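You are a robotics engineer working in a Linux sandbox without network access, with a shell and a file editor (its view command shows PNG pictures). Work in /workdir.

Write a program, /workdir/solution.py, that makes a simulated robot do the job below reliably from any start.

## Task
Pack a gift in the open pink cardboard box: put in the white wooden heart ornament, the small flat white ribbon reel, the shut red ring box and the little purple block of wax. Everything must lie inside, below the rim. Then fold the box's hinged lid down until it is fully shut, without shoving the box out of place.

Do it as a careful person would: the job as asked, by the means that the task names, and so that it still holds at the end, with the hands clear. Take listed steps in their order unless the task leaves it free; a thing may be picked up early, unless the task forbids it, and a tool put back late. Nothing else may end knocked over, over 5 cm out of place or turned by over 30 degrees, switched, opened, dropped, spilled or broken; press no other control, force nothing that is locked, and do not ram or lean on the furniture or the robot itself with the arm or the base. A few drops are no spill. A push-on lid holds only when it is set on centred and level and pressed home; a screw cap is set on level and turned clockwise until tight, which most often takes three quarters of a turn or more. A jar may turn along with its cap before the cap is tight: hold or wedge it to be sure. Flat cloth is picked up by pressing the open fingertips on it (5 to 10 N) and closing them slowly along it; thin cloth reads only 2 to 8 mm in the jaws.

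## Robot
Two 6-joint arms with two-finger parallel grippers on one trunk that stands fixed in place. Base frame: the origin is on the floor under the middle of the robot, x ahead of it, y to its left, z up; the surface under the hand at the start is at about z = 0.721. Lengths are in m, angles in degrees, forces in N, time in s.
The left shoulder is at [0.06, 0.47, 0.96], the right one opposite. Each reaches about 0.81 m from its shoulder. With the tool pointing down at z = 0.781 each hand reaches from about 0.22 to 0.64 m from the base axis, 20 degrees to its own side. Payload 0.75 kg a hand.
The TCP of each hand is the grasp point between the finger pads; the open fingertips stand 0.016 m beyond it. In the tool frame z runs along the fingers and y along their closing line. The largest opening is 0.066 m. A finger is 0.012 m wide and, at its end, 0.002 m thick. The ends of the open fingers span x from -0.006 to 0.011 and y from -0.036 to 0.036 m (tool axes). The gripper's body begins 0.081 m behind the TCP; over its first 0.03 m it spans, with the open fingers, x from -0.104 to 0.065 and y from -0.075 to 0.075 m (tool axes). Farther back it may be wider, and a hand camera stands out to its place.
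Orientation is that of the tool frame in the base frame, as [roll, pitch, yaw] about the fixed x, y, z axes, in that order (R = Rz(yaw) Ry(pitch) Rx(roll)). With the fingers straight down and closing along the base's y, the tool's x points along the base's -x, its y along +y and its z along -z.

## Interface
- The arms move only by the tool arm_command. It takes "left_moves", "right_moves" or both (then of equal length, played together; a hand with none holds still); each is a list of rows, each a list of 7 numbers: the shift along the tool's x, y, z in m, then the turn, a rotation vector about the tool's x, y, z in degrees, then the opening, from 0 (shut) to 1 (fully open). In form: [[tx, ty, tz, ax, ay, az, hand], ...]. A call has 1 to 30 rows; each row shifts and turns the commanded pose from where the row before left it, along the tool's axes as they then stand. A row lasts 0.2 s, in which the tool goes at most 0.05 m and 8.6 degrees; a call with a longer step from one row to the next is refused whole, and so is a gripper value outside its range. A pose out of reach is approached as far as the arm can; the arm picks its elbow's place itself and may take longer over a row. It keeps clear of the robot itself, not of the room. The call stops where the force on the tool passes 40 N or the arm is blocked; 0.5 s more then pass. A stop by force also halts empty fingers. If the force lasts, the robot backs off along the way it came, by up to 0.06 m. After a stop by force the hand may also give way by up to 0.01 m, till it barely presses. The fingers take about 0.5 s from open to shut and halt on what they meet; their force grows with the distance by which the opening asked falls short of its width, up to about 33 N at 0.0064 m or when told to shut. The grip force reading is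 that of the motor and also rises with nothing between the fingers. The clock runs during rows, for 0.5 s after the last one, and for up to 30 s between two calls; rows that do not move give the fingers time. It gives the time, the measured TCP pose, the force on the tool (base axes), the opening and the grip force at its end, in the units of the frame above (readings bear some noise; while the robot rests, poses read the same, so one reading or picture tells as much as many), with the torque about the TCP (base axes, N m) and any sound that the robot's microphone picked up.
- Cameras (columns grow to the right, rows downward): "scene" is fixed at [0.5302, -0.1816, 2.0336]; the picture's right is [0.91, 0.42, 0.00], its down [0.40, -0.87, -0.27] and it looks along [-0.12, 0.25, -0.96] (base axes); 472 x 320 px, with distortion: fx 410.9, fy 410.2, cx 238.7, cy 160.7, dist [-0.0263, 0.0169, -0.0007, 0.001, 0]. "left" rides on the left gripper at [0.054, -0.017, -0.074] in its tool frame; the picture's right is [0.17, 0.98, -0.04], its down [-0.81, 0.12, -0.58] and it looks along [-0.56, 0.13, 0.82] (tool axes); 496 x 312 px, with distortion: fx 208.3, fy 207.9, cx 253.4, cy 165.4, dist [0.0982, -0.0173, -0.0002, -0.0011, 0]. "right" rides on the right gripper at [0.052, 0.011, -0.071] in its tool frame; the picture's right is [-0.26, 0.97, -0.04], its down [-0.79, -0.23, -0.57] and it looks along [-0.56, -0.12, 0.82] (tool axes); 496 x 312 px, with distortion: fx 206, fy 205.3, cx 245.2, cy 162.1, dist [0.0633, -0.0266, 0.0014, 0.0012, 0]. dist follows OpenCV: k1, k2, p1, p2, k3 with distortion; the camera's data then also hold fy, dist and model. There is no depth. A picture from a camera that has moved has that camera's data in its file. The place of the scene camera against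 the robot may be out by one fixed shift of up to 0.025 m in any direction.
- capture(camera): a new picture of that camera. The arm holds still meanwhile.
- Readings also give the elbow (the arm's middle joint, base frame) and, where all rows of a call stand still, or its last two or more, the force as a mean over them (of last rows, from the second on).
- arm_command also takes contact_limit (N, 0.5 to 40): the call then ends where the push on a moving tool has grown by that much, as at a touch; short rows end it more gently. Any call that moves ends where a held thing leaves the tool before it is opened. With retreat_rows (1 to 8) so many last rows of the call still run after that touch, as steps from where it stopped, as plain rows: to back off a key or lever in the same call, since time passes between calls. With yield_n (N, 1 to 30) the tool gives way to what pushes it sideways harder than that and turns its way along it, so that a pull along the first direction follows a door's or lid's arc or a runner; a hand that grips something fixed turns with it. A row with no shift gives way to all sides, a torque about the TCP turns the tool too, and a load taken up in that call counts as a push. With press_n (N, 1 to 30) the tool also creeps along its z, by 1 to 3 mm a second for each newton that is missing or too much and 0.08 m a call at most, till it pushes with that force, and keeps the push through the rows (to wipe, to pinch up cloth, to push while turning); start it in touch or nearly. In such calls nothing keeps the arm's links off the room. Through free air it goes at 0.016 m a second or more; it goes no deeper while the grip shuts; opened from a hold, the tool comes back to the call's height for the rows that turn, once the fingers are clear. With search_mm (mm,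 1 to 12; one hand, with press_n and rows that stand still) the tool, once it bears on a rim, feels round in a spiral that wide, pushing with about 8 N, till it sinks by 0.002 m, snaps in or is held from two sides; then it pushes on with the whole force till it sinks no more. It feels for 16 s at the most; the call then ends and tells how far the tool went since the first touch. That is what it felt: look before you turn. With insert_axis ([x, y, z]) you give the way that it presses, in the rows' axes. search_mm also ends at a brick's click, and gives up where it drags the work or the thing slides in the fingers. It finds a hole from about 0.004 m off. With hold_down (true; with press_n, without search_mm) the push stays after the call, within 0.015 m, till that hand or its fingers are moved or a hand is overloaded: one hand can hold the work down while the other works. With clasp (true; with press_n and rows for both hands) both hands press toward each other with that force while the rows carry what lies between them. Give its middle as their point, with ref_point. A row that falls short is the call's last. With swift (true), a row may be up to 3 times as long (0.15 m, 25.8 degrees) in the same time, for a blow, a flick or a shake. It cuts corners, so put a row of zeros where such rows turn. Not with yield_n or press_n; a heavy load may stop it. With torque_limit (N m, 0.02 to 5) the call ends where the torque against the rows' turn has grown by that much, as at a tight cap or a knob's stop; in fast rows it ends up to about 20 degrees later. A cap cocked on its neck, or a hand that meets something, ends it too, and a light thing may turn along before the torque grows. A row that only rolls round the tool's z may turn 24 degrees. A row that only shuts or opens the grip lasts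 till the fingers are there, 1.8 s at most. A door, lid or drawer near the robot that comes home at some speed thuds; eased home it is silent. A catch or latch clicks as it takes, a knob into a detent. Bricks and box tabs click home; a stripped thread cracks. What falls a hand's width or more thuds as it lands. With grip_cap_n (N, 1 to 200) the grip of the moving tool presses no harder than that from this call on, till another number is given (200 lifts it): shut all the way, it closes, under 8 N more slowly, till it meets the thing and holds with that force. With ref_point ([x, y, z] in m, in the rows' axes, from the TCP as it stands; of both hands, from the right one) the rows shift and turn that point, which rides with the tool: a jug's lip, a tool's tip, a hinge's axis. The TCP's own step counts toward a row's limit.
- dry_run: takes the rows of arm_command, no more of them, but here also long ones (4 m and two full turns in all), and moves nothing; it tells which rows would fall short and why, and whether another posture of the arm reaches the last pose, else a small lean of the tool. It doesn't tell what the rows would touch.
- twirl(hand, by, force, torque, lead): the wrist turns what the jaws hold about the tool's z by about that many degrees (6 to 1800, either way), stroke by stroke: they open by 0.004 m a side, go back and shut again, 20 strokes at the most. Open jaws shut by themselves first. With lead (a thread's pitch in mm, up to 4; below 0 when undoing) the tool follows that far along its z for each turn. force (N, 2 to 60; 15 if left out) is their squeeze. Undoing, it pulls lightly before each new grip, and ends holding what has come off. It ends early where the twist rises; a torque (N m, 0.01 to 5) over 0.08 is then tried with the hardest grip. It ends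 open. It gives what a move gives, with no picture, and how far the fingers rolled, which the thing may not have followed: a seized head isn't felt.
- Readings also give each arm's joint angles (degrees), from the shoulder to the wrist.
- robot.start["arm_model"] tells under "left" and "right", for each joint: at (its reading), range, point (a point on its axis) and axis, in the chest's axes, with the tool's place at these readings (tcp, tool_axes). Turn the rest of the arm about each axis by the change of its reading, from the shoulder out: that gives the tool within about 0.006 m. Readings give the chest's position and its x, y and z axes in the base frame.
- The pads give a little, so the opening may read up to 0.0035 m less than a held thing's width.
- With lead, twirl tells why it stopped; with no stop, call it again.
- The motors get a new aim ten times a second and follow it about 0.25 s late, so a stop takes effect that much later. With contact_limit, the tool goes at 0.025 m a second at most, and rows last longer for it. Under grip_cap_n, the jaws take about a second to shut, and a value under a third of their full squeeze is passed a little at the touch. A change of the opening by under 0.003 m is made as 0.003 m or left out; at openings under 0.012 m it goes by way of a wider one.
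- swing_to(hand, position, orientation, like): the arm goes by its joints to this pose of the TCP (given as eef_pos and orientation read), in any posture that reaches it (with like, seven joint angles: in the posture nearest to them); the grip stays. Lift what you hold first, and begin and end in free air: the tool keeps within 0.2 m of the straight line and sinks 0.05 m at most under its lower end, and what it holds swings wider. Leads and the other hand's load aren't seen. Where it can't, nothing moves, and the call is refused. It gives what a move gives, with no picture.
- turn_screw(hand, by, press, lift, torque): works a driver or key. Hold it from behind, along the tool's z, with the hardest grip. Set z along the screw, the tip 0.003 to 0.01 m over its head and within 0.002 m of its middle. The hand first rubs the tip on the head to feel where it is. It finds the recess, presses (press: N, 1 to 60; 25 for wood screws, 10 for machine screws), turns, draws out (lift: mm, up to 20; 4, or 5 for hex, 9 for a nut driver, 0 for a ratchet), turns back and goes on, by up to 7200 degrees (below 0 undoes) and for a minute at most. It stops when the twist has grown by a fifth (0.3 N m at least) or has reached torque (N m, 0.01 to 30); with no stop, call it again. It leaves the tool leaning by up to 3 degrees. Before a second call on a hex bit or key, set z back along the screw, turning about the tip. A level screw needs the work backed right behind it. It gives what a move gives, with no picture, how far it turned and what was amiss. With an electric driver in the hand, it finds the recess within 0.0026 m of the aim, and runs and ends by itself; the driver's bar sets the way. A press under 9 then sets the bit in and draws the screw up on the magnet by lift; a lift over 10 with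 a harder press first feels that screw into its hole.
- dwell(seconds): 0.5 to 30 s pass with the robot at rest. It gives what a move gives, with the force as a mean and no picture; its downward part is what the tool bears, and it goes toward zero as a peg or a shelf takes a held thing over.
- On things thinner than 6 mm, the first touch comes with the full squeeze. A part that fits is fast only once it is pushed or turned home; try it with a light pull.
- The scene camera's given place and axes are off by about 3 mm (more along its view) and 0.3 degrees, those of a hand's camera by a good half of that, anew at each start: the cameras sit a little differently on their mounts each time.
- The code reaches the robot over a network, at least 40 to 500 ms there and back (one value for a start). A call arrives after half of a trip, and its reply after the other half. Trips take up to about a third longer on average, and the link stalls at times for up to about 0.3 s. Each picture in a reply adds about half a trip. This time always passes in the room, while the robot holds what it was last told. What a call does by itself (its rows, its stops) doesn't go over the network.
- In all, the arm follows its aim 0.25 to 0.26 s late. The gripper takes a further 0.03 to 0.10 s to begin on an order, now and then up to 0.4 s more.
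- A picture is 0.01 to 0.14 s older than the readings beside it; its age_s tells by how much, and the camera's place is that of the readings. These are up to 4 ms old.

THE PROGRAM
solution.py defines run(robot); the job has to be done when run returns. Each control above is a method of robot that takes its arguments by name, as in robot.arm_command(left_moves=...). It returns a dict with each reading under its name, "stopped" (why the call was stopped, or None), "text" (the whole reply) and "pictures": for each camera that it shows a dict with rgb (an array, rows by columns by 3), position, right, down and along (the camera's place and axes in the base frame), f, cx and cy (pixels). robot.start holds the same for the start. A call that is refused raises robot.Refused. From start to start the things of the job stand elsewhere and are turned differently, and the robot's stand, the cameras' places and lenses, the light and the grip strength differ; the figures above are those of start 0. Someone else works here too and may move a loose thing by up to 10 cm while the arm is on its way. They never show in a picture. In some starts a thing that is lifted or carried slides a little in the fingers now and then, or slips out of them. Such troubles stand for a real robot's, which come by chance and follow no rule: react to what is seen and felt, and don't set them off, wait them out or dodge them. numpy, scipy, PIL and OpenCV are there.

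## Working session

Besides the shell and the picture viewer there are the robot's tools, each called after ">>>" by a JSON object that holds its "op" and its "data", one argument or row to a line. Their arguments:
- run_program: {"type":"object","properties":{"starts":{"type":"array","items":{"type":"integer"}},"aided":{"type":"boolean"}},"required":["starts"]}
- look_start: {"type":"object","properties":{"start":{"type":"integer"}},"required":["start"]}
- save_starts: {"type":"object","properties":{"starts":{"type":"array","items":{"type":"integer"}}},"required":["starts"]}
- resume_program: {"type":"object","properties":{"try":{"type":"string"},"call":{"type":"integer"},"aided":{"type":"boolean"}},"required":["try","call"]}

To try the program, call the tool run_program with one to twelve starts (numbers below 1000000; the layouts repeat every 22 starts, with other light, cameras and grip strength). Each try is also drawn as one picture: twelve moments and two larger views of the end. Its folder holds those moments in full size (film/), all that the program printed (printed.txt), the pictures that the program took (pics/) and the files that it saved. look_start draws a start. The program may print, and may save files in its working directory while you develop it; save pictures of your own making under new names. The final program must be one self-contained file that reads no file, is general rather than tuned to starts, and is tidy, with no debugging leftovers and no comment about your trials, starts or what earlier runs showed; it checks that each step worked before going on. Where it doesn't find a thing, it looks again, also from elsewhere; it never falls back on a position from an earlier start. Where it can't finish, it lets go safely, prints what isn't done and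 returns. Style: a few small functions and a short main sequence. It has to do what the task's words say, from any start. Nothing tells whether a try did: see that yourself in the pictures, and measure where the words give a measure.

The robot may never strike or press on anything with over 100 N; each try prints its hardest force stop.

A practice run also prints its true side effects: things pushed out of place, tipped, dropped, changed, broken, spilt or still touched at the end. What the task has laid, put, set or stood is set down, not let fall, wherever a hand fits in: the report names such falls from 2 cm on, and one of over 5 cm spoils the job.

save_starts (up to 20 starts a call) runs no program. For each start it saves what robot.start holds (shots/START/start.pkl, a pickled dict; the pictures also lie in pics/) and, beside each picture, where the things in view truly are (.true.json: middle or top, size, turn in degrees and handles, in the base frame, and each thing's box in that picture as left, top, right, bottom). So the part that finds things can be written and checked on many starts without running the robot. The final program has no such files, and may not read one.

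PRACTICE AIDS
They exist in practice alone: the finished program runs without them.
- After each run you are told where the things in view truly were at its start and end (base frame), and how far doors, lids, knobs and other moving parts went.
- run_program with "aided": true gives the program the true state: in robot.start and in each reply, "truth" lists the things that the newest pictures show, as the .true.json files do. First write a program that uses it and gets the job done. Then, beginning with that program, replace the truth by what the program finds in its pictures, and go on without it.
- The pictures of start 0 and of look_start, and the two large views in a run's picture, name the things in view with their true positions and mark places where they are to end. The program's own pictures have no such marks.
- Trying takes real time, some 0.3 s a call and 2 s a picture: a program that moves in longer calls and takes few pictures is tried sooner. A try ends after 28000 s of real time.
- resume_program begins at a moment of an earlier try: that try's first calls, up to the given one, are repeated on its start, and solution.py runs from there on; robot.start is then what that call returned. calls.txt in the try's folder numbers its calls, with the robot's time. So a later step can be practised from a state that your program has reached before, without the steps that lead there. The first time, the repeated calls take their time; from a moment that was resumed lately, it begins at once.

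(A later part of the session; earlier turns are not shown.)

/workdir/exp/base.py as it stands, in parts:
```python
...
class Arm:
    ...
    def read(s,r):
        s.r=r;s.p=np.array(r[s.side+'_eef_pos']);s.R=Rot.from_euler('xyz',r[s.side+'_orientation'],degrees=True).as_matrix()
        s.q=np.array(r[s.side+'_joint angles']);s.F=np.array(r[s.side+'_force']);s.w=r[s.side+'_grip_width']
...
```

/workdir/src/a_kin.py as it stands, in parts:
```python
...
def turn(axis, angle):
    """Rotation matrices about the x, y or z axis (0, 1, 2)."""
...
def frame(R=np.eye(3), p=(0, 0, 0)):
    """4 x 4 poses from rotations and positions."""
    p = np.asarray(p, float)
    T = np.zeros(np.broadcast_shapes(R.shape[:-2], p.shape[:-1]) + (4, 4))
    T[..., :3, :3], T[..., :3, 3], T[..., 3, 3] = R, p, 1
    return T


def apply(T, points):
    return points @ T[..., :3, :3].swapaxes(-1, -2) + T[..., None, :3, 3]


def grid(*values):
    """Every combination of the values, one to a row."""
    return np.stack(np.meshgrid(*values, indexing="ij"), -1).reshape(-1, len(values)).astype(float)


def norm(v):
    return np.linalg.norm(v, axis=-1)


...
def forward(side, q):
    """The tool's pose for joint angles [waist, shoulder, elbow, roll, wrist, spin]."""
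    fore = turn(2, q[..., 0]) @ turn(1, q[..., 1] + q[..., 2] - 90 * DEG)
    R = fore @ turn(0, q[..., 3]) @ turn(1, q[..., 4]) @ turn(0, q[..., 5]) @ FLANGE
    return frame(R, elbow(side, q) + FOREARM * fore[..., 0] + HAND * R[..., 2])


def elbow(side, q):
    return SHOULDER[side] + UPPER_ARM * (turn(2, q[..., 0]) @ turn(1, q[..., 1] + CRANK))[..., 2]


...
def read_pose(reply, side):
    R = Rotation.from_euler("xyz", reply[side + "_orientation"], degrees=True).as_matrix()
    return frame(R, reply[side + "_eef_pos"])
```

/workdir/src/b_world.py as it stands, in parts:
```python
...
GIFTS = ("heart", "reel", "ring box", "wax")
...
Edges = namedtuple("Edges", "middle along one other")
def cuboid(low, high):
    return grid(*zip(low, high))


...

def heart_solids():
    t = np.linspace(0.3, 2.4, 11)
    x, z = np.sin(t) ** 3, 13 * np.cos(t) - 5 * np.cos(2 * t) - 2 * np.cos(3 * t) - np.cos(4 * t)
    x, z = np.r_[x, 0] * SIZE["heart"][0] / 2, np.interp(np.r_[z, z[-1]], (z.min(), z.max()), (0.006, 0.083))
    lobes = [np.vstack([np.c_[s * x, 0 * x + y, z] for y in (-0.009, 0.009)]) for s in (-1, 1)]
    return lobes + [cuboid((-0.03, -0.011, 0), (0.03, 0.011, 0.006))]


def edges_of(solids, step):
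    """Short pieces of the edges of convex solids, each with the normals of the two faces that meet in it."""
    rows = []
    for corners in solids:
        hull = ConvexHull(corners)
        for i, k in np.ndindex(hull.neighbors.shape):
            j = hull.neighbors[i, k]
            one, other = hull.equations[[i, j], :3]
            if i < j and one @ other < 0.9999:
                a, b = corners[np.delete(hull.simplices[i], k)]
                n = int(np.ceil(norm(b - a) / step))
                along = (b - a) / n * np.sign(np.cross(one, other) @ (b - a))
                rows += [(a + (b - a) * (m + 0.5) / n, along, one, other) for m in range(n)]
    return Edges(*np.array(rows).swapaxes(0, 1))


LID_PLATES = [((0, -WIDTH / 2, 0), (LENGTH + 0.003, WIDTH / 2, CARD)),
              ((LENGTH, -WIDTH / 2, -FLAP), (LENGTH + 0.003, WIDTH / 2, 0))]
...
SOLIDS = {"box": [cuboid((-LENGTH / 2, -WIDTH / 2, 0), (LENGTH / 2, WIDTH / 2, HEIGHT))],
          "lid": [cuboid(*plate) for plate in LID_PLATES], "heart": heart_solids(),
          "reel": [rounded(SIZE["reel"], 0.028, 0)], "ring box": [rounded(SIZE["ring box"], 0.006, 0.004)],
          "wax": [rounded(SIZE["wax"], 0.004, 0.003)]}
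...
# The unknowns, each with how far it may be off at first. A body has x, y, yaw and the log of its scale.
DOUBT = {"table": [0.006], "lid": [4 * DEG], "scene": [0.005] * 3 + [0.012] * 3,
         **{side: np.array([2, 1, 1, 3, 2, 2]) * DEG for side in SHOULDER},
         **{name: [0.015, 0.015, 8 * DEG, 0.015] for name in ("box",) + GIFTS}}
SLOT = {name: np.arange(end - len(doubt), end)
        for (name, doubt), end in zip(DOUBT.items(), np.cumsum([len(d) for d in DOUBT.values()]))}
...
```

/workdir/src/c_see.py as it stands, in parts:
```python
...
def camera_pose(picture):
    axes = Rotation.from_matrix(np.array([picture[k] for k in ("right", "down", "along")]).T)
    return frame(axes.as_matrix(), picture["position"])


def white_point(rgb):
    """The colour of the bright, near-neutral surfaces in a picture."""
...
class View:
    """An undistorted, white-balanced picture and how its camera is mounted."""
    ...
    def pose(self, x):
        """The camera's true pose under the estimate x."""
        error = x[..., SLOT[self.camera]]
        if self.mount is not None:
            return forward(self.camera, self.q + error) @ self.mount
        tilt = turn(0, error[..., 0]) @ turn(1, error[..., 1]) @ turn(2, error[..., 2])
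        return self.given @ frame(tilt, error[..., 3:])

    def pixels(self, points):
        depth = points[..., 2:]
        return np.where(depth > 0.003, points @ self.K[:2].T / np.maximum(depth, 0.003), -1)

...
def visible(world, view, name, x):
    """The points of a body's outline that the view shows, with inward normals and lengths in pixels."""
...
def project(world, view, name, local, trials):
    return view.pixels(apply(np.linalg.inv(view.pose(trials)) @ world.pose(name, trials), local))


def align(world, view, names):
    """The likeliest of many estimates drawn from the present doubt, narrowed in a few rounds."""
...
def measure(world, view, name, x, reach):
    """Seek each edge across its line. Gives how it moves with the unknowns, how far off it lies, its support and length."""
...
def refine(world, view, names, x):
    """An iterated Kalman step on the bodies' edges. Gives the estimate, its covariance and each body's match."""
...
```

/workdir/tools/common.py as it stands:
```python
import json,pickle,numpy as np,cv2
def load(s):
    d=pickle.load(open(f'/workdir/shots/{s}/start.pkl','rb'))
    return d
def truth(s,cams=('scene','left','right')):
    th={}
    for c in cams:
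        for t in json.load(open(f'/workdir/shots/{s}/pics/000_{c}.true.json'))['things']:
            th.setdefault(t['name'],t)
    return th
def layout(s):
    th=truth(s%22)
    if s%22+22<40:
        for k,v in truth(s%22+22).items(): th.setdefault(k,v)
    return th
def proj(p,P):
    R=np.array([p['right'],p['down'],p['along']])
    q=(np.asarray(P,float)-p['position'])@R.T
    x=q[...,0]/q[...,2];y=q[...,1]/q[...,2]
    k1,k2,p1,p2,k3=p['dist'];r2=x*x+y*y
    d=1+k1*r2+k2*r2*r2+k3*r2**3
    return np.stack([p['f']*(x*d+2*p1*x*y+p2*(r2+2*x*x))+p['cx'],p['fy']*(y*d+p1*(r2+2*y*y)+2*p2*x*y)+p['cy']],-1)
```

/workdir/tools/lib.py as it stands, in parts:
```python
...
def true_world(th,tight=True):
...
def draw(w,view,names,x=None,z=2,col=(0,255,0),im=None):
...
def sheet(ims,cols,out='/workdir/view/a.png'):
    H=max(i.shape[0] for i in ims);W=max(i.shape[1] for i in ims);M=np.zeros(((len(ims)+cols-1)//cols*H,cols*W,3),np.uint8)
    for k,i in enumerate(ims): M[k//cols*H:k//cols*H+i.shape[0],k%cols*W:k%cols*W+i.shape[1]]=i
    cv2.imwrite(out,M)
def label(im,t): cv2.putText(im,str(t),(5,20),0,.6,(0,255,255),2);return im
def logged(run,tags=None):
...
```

View /workdir/view/a.png

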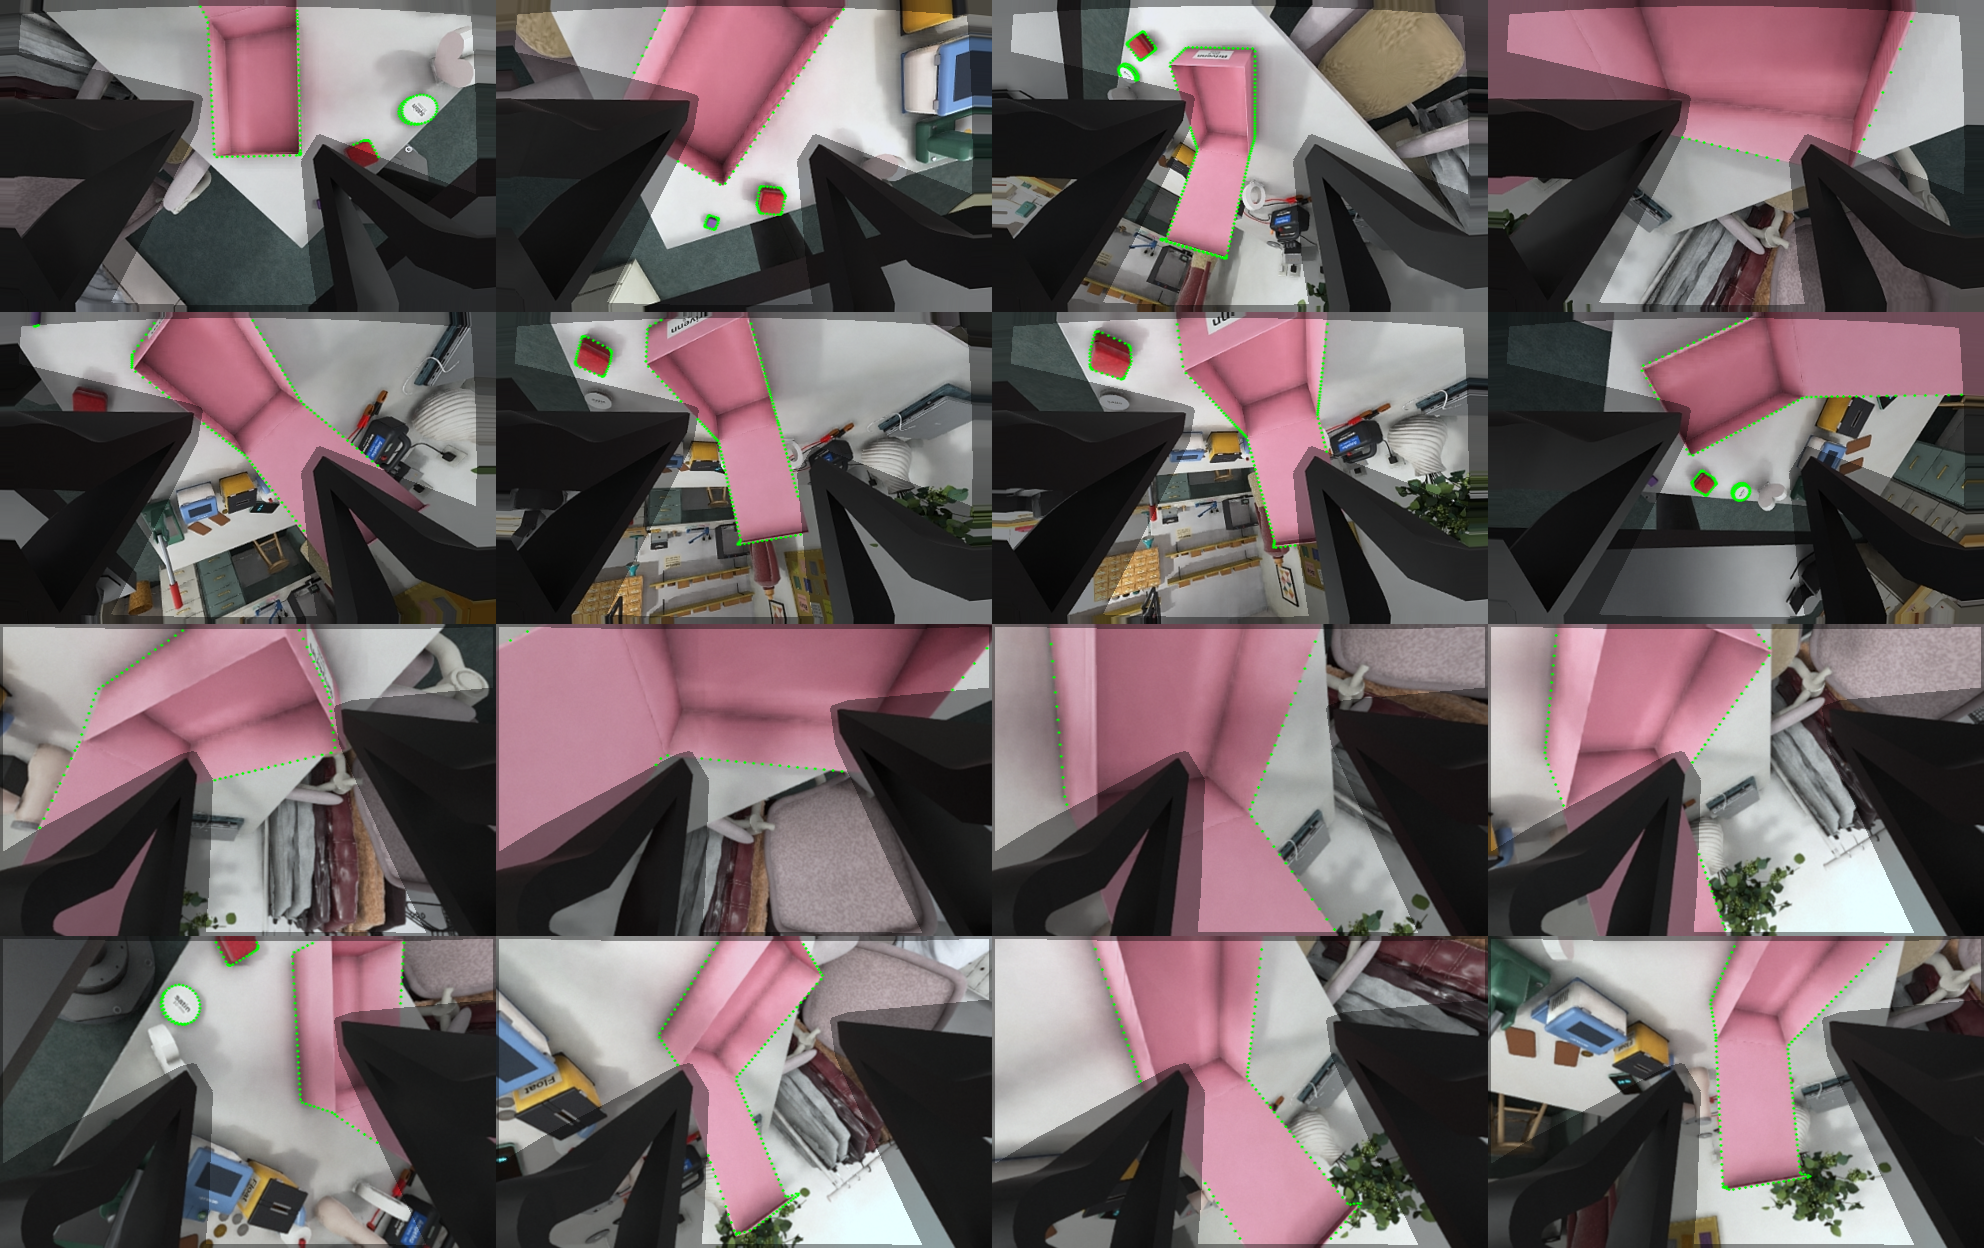

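```bash
cd /workdir; cat > /tmp/t2.py <<'E'
exec(open('/workdir/tools/lib.py').read())
from scipy.optimize import least_squares
# batch fit on raw edges with several error models
def cam_pose(v,z,kinds):
    i=0;q=v.q.copy();M=v.mount;B=np.eye(4)
    def take(n):
        nonlocal i;i+=n;return z[i-n:i]
    q=q+take(6)*np.array([2,1,1,3,2,2])*DEG
    if 'gain' in kinds: q=q+take(6)*.01*(v.q-np.array([0,.5,1,0,1.2,0]))
    if 'dir' in kinds: q=q+take(6)*.3*DEG*np.sign(v.move['qc']-v.move['q0'])
    if 'sag' in kinds: q=q+take(6)*DEG*v.tq/np.array([1,5,3,.5,.5,.1])
    if 'sgn' in kinds: q=q+take(6)*.5*DEG*np.tanh(v.tq/np.array([1,.5,.3,.05,.05,.01]))
    if 'mt' in kinds: M=frame(np.eye(3),take(3)*.003)@M
    if 'mr' in kinds: M=M@frame(Rotation.from_rotvec(take(3)*.005).as_matrix())
    if 'base' in kinds: B=frame(np.eye(3),take(3)*.005)
    return B@forward(v.camera,q)@M,i
def torques(side,q):
    def pot(q):
        T=forward(side,q);E=elbow(side,q);W=T[:3,3]-HAND*T[:3,2]
        return 9.8*(.8*(E[2]*.7)+.73*(E[2]*.45+W[2]*.55)+.75*(W+T[:3,2]*.08-T[:3,0]*.008)[2])
    return np.array([-(pot(q+np.eye(6)[i]*1e-5)-pot(q))/1e-5 for i in range(6)])
data={}
for run in('007_start3','007_start13','007_start17'):
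    s,views=logged(run,['v'])
    for v in views:
        w=true_world(layout(s));names=[n for n in w.known if n!='heart'];sl=SLOT[v.camera];w.cov[sl,sl]=(np.array([2,2,3,3,3,3])*DEG)**2
        x,cov,m=max((refine(w,v,names,align(w,v,names)) for _ in range(3)),key=lambda r:sum(a*b for a,b in r[2].values()))
        v.tq=torques(v.camera,v.q);obs=[]
        for n in names:
            l,inw,ln=visible(w,v,n,x)
            if len(l)==0: continue
            J,off,fit,_=measure(w,v,n,x,2);k=fit>.5
            obs.append((n,l[k],inw[k],(project(w,v,n,l,x)+off[:,None]*inw)[k],np.sqrt(ln[k]/10)))
        data.setdefault((s,v.camera),[]).append((v,obs,x))
def run(key,kinds):
    w=true_world(layout(key[0]));n=cam_pose(data[key][0][0],np.zeros(60),kinds)[1];root=np.sqrt(np.diag(w.cov))[np.r_[0,1,20:40]]
    def f(z):
        x=w.x.copy();x[np.r_[0,1,20:40]]+=z[n:]*root;P={k:w.pose(k,x) for k in w.known};r=[]
        for v,obs,_ in data[key]:
            C=np.linalg.inv(cam_pose(v,z,kinds)[0])
            r+=[((v.pixels(apply(C@P[k],l))-t)*inw).sum(1)*wt for k,l,inw,t,wt in obs]
        return np.r_[np.concatenate(r),z*2]
    r=least_squares(f,np.zeros(n+22),loss='soft_l1',f_scale=.7,max_nfev=25)
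    return np.median(abs(r.fun[:-n-22])),np.percentile(abs(r.fun[:-n-22]),90),r.x[:n]
for kinds in[(),('mt',),('mt','mr'),('base',),('gain',),('dir',),('sag',),('sgn',),('mt','mr','base','gain','dir','sag','sgn')]:
    out=[run(k,kinds) for k in data];print(kinds,np.array([o[0] for o in out]),np.array([o[1] for o in out]))
    if len(kinds)<2:
        for o in out[:4]: print('     ',o[2])
E
time python /tmp/t2.py
```

```text
() [0.23 0.36 0.27 0.26 0.22 0.57] [0.73 1.16 0.85 0.69 0.91 1.5 ]
      [ 0.54  0.58 -0.6  -0.34  1.3  -0.25]
      [-0.18 -0.26  0.36  0.04  0.25 -0.81]
      [ 0.16 -0.41  0.31 -0.27 -0.28 -1.47]
      [ 0.3  -0.08  0.23 -0.63 -0.05  0.7 ]
('mt',) [0.19 0.2  0.14 0.17 0.19 0.22] [0.59 0.89 0.48 0.46 0.66 0.74]
      [ 0.53  0.38 -0.54 -0.33  1.35 -0.21  0.18  0.34  0.46]
      [-0.18  0.11  0.09  0.03  0.33 -0.62 -0.5   0.31 -0.2 ]
      [ 0.09  0.02 -0.08 -0.27 -0.29 -1.55 -0.6  -0.38  0.11]
      [ 0.28 -0.09  0.3  -0.62 -0.05  0.82 -0.29  0.31  0.37]
('mt', 'mr') [0.18 0.18 0.13 0.17 0.18 0.2 ] [0.52 0.89 0.44 0.48 0.65 0.72]
('base',) [0.22 0.34 0.26 0.24 0.21 0.53] [0.68 1.07 0.85 0.61 0.92 1.46]
      [ 0.12  0.29 -0.38 -0.35  1.34 -0.34  1.84  0.74 -0.43]
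      [-0.01 -0.04  0.47  0.05  0.27 -0.81  0.96  0.11  0.74]
      [ 0.21 -0.44  0.34 -0.26 -0.24 -1.45  0.03 -0.31  0.04]
      [ 0.12  0.07  0.37 -0.67 -0.03  0.59 -0.09  1.06  0.72]
('gain',) [0.22 0.31 0.23 0.26 0.25 0.52] [0.72 1.06 0.72 0.64 0.87 1.49]
      [ 0.49  0.74 -0.83 -0.3   1.26 -0.23  0.14 -0.07  0.38  0.63  0.41  0.01]
      [-0.19  0.46 -0.35  0.02  0.34 -0.86  0.2  -0.3   0.16 -0.19 -0.05  0.16]
      [ 0.39 -0.25  0.03 -0.29 -0.19 -1.47  1.42  1.02  0.9   0.41  0.55  0.07]
      [ 0.35  0.28 -0.07 -0.65 -0.04  0.7  -0.15 -0.52 -0.05  0.04  0.1  -0.02]
('dir',) [0.23 0.34 0.24 0.23 0.27 0.48] [0.62 1.11 0.82 0.65 0.84 1.46]
      [ 0.55  0.65 -0.71 -0.35  1.32 -0.26 -0.17 -0.09  0.05 -0.13 -0.09 -0.01]
      [-0.18 -0.29  0.41  0.04  0.24 -0.8   0.13  0.07 -0.02  0.22  0.07 -0.04]
      [ 0.15 -0.36  0.28 -0.28 -0.29 -1.49 -0.17  0.19  0.09 -0.04 -0.18  0.14]
      [ 0.31 -0.09  0.3  -0.63 -0.09  0.71 -0.1  -0.18 -0.19  0.12  0.05  0.18]
('sag',) [0.23 0.33 0.23 0.26 0.23 0.43] [0.72 1.11 0.8  0.63 0.86 1.49]
      [ 0.5   1.31 -0.11 -0.34  1.26 -0.18  0.   -0.29 -0.78 -0.16  0.32  0.09]
      [-0.15  0.49 -0.29  0.03  0.28 -0.85 -0.   -0.2   0.13  0.08  0.12  0.32]
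      [ 0.15 -0.13  0.42 -0.23 -0.23 -1.48  0.   -0.04 -0.26 -0.28 -0.24  0.39]
      [ 0.32  0.56  0.1  -0.64 -0.02  0.7  -0.   -0.22 -0.15 -0.09 -0.01 -0.25]
('sgn',) [0.23 0.34 0.25 0.26 0.22 0.52] [0.73 1.1  0.78 0.69 0.88 1.46]
      [ 0.53  0.53 -0.55 -0.34  1.22 -0.24 -0.    0.16 -0.16 -0.03  0.29  0.01]
      [-0.18 -0.17  0.2   0.03 -0.07 -0.8   0.   -0.08  0.09  0.07  1.43  0.22]
      [ 0.19 -0.31  0.3  -0.31 -0.08 -1.42 -0.   -0.12  0.12  0.04 -0.97  0.07]
      [ 0.31 -0.04  0.18 -0.63 -0.05  0.69 -0.   -0.03  0.08 -0.05 -0.   -0.09]
('mt', 'mr', 'base', 'gain', 'dir', 'sag', 'sgn') [0.14 0.17 0.12 0.14 0.14 0.17] [0.42 0.61 0.37 0.42 0.47 0.59]
real	1m6.692s
user	2m8.318s
sys	0m1.403s
```

```bash
cd /workdir; python - <<'E'
s=open('src/b_world.py').read()
s=s.replace('''DOUBT = {"table": [0.006], "lid": [4 * DEG], "scene": [0.005] * 3 + [0.012] * 3,
         **{side: np.array([2, 1, 1, 3, 2, 2]) * DEG for side in SHOULDER},''','''DOUBT = {"table": [0.006], "lid": [4 * DEG], "scene camera": [0.005] * 3 + [0.012] * 3,
         **{side + " camera": [0.003] * 3 + [0.0015] * 3 for side in SHOULDER},
         **{side: np.array([1.5, 0.7, 0.7, 2.5, 2, 2]) * DEG for side in SHOULDER},''')
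open('src/b_world.py','w').write(s)
s=open('src/c_see.py').read()
a=s.index('        error = x[..., SLOT[self.camera]]');b=s.index('    def pixels(')
s=s[:a]+'''        e = x[..., SLOT[self.camera + " camera"]]
        error = frame(turn(0, e[..., 0]) @ turn(1, e[..., 1]) @ turn(2, e[..., 2]), e[..., 3:])
        if self.mount is None:
            return self.given @ error
        return forward(self.camera, self.q + x[..., SLOT[self.camera]]) @ self.mount @ error

'''+s[b:]
open('src/c_see.py','w').write(s)
E
cat > /tmp/t3.py <<'E'
exec(open('/workdir/tools/lib.py').read())
s,views=logged('004_start0');w=true_world(layout(0));names=[n for n in w.known if n!='heart']
for v in views:
    if v.tag.startswith('shut'): continue
    x,cov,m=refine(w,v,names,align(w,v,names));w.x,w.cov=x,cov
    print(v.tag,x[SLOT['left']]/DEG,x[SLOT['left camera']]*1e3,{k:(round(float(a),2),int(b)) for k,(a,b) in m.items()},np.array([x[SLOT[n]][3] for n in GIFTS])*100)
def rect(v,T,ext,res=.0002,z=0):
    g=grid(np.arange(ext[3],ext[2],-res),np.arange(ext[0],ext[1],res));n=len(np.arange(ext[0],ext[1],res))
    P=np.c_[g[:,1],0*g[:,0]+z,g[:,0]];u=v.pixels(apply(np.linalg.inv(v.pose(w.x))@T,P)).reshape(-1,n,2).astype(np.float32)
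    im=np.clip(cv2.remap(v.rgb,u,None,cv2.INTER_CUBIC)[:,:,::-1]*200,0,255).astype(np.uint8).copy()
    for k in range(0,max(im.shape),50): im[k:k+1,::3]=(255,0,0);im[::3,k:k+1]=(255,0,0)
    for c in SOLIDS['heart']:
        for p in c: cv2.circle(im,(int((p[0]-ext[0])/res),int((ext[3]-p[2])/res)),3,(0,0,255),-1)
    return im
ims=[]
for v in views:
    if v.tag in('heart2','heart3'):
        T=w.pose('heart');e=(np.linalg.inv(T)@v.pose(w.x))[:3,3];print(e)
        ims.append(rect(v,T,(-.06,.06,-.01,.1),z=.009*np.sign(e[1])))
ims+=[draw(w,v,w.known)[:550,250:850] for v in views if v.tag in('heart','heart3','reel3','ring2')]
sheet(ims,3)
E
python /tmp/t3.py
```

```text
v1 [ 0.61  0.29 -0.15  0.34  1.2   1.45] [ 0.38 -0.25  0.02  0.25  0.42  0.24] {'box': (0.73, 419), 'lid': (0.64, 86)} [0. 0. 0. 0.]
v2 [-0.18  0.28 -0.34  1.26  1.38  0.19] [ 0.79 -0.49 -0.33  0.28  0.7   0.46] {'box': (0.73, 229)} [0. 0. 0. 0.]
v3 [-0.19  0.18 -0.26  1.3   1.4   0.21] [ 1.   -0.61 -0.37  0.23  0.95  0.77] {'box': (0.76, 259)} [0. 0. 0. 0.]
v4 [-0.44  0.4  -0.9   1.27  1.72  0.39] [ 4.99  0.06 -0.65  3.6   0.03  0.78] {'box': (0.72, 366), 'lid': (0.74, 243), 'reel': (0.84, 100), 'ring box': (0.78, 90)} [0.   0.01 0.06 0.  ]
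v5 [-0.44  0.26 -0.52  1.26  1.39  0.37] [ 5.52 -0.84 -1.3   3.89  0.62  0.51] {'box': (0.77, 201), 'lid': (0.67, 320)} [ 0.   -0.    0.07  0.  ]
ring [-0.43  0.42 -0.67  1.26  1.42  0.37] [ 6.62 -0.55 -0.88  3.44  1.45 -0.08] {'box': (0.71, 211), 'ring box': (0.79, 223)} [ 0.   -0.    0.06  0.  ]
ring2 [-0.43  0.42 -0.67  1.26  1.41  0.36] [ 6.53 -0.54 -0.88  3.44  1.36  0.02] {'box': (0.67, 192), 'ring box': (0.77, 283)} [ 0.   -0.    0.04  0.  ]
ring3 [-0.4   0.58 -0.72  1.21  1.38  0.44] [ 5.01 -0.97 -1.12  3.61  1.67 -0.68] {'box': (0.72, 373), 'ring box': (0.8, 221)} [0.   0.   0.17 0.  ]
wax [-0.39  0.56 -0.69  1.22  1.38  0.43] [ 5.26 -0.81 -1.04  3.57  1.79 -0.46] {'box': (0.65, 111), 'ring box': (0.76, 131), 'wax': (0.76, 116)} [ 0.   -0.    0.15 -0.02]
reel [-0.34  0.56 -0.7   1.22  1.4   0.44] [ 5.07 -1.53 -1.64  3.86  1.76 -0.52] {'reel': (0.65, 297)} [ 0.   -0.02  0.19 -0.03]
reel2 [-0.32  0.56 -0.7   1.21  1.4   0.46] [ 5.24 -2.25 -2.18  4.09  1.72 -0.55] {'reel': (0.75, 370)} [ 0.   -0.07  0.22 -0.03]
reel3 [-0.34  0.57 -0.7   1.24  1.42  0.46] [ 4.83 -1.43 -1.6   4.02  1.79 -0.63] {'box': (0.69, 63), 'reel': (0.83, 227), 'ring box': (0.72, 127)} [ 0.   -0.04  0.28 -0.02]
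heart [-0.34  0.56 -0.69  1.24  1.42  0.46] [ 4.75 -1.33 -1.54  3.98  1.79 -0.61] {'box': (0.64, 97)} [ 0.   -0.03  0.28 -0.02]
heart2 [-0.34  0.56 -0.69  1.24  1.42  0.46] [ 4.75 -1.33 -1.54  3.98  1.79 -0.61] {} [ 0.   -0.03  0.28 -0.02]
heart3 [-0.34  0.56 -0.69  1.24  1.42  0.46] [ 4.75 -1.33 -1.54  3.98  1.79 -0.61] {} [ 0.   -0.03  0.28 -0.02]
[-0.09  0.12  0.16]
[-0.08  0.15  0.1 ]
```

View /workdir/view/a.png

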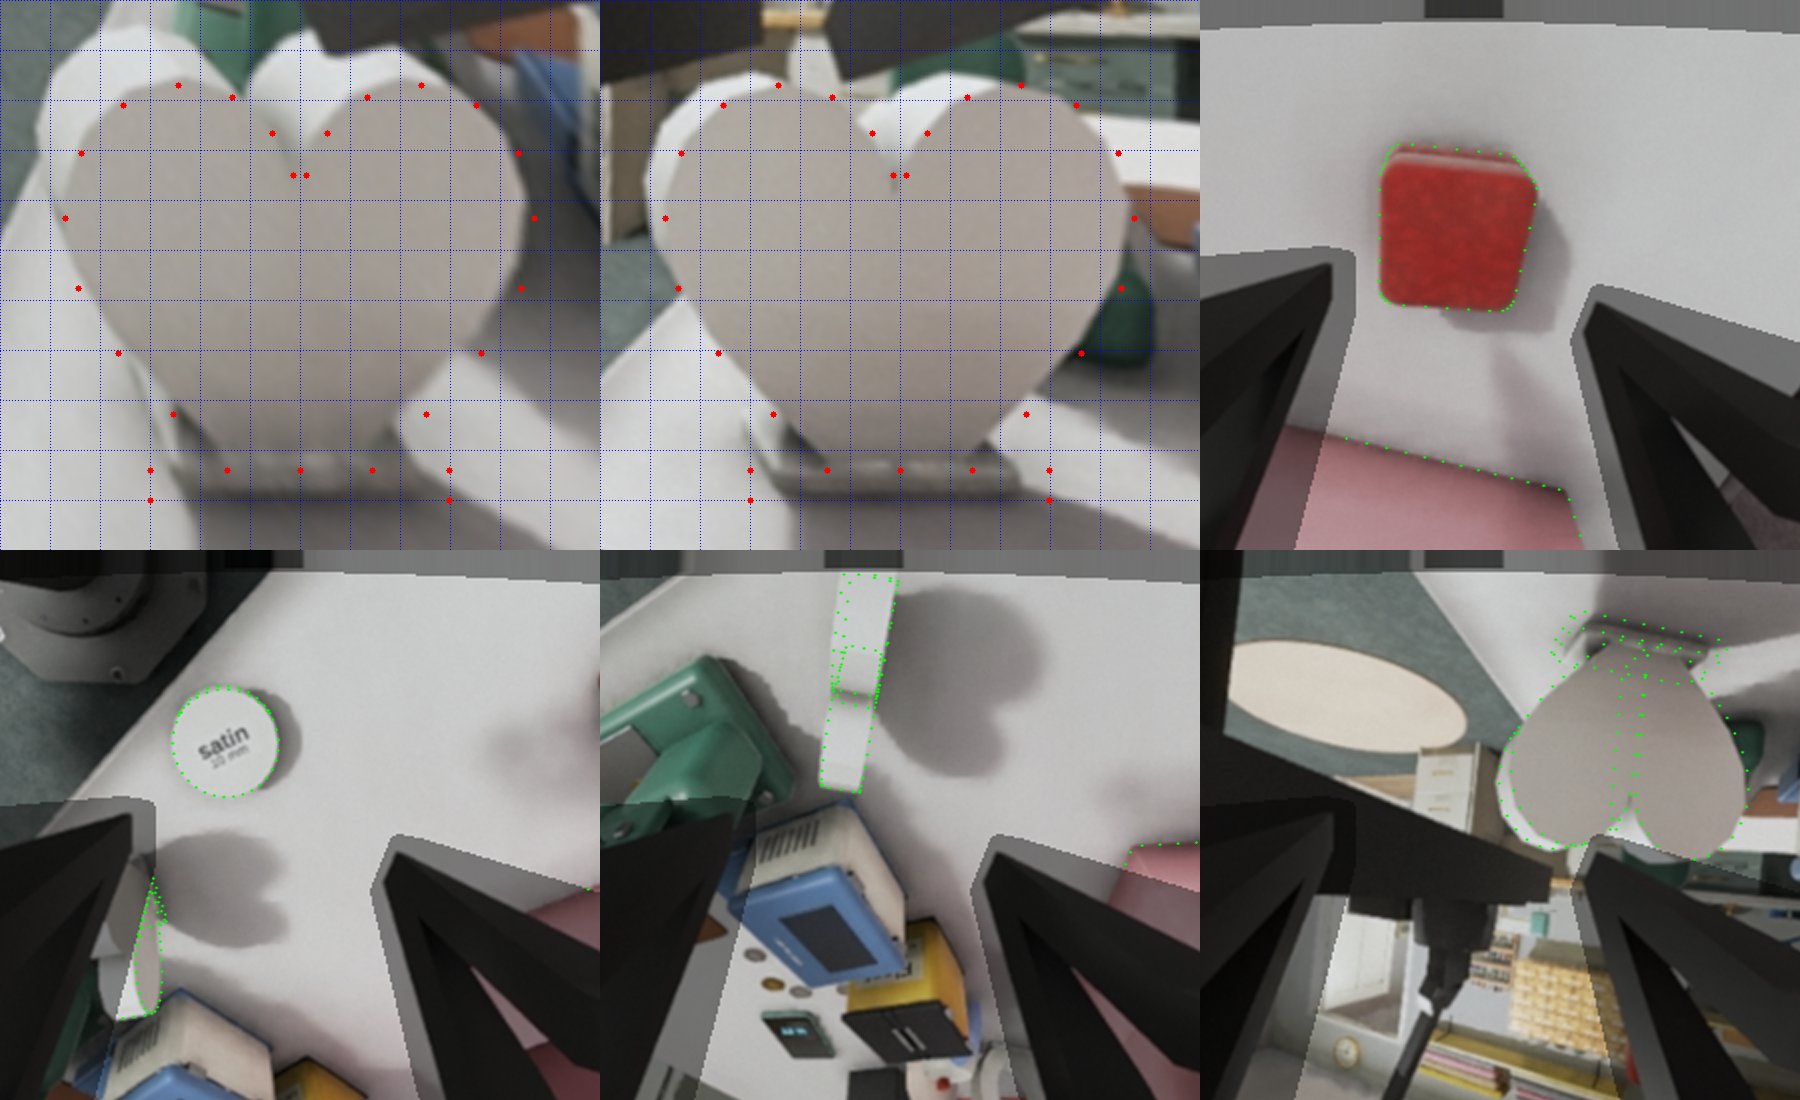

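```bash
cd /workdir; python - <<'E'
s=open('src/b_world.py').read()
a=s.index('def heart_solids');b=s.index('def edges_of')
s=s[:a]+'''def heart_solids():
    half = [(0, 66), (6, 75), (13, 81), (23, 83), (34, 80), (43, 71), (47, 58), (42, 42), (33, 28), (14, 8), (0, 8)]
    lobes = [np.array([(sign * x, y, z) for x, z in half for y in (-9.5, 9.5)]) / 1000 for sign in (-1, 1)]
    return lobes + [cuboid((-0.025, -0.011, 0), (0.025, 0.011, 0.008))]


'''+s[b:]
a=s.index('    rows = []\n    for corners in solids');b=s.index('LID_PLATES =')
s=s[:a]+'''    rows, hulls = [], [ConvexHull(corners) for corners in solids]
    for hull in hulls:
        others = [h.equations for h in hulls if h is not hull]
        for (i, k), j in np.ndenumerate(hull.neighbors):
            one, other = hull.equations[[i, j], :3]
            if i < j and one @ other < 0.9999:
                a, b = hull.points[np.delete(hull.simplices[i], k)]
                n = int(np.ceil(norm(b - a) / step))
                along = (b - a) / n * np.sign(np.cross(one, other) @ (b - a))
                rows += [(p, along, one, other) for p in a + np.outer((np.arange(n) + 0.5) / n, b - a)
                         if all(max(faces @ np.r_[p, 1]) > 1e-4 for faces in others)]
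    return Edges(*np.array(rows).swapaxes(0, 1))


'''+s[b:]
open('src/b_world.py','w').write(s)
E
cat > /tmp/t4.py <<'E'
exec(open('/workdir/tools/lib.py').read())
ims=[]
for s in range(6):
  st=load(s)
  for c in SHOULDER:
    p=st['pictures'][c];mount=np.linalg.inv(read_pose(st,c))@camera_pose(p);v=View(p,white_point(p['rgb']),c,mount,.066)
    im=cv2.resize(np.clip(v.rgb[:,:,::-1]**.6*220,0,255).astype(np.uint8),None,fx=2,fy=2,interpolation=cv2.INTER_CUBIC)
    for sg in(-1,1):
        for pts in([(-.006,.033,.016),(.006,.033,.016)],[(-.006,.033,.016),(-.012,.033,-.02)],[(.006,.033,.016),(.016,.033,-.02)]):
            for u in v.pixels(apply(np.linalg.inv(mount),np.linspace(*pts,8)*[1,sg,1])): cv2.circle(im,tuple(int(k) for k in(u+.5)*32-8),14,(0,255,0),-1,cv2.LINE_AA,4)
    ims.append(label(im[140:520,200:830].copy(),(mount[:3,3]*1e3).round()))
sheet(ims,3)
E
python /tmp/t4.py 2>/dev/null
```

```text
(no output)
```

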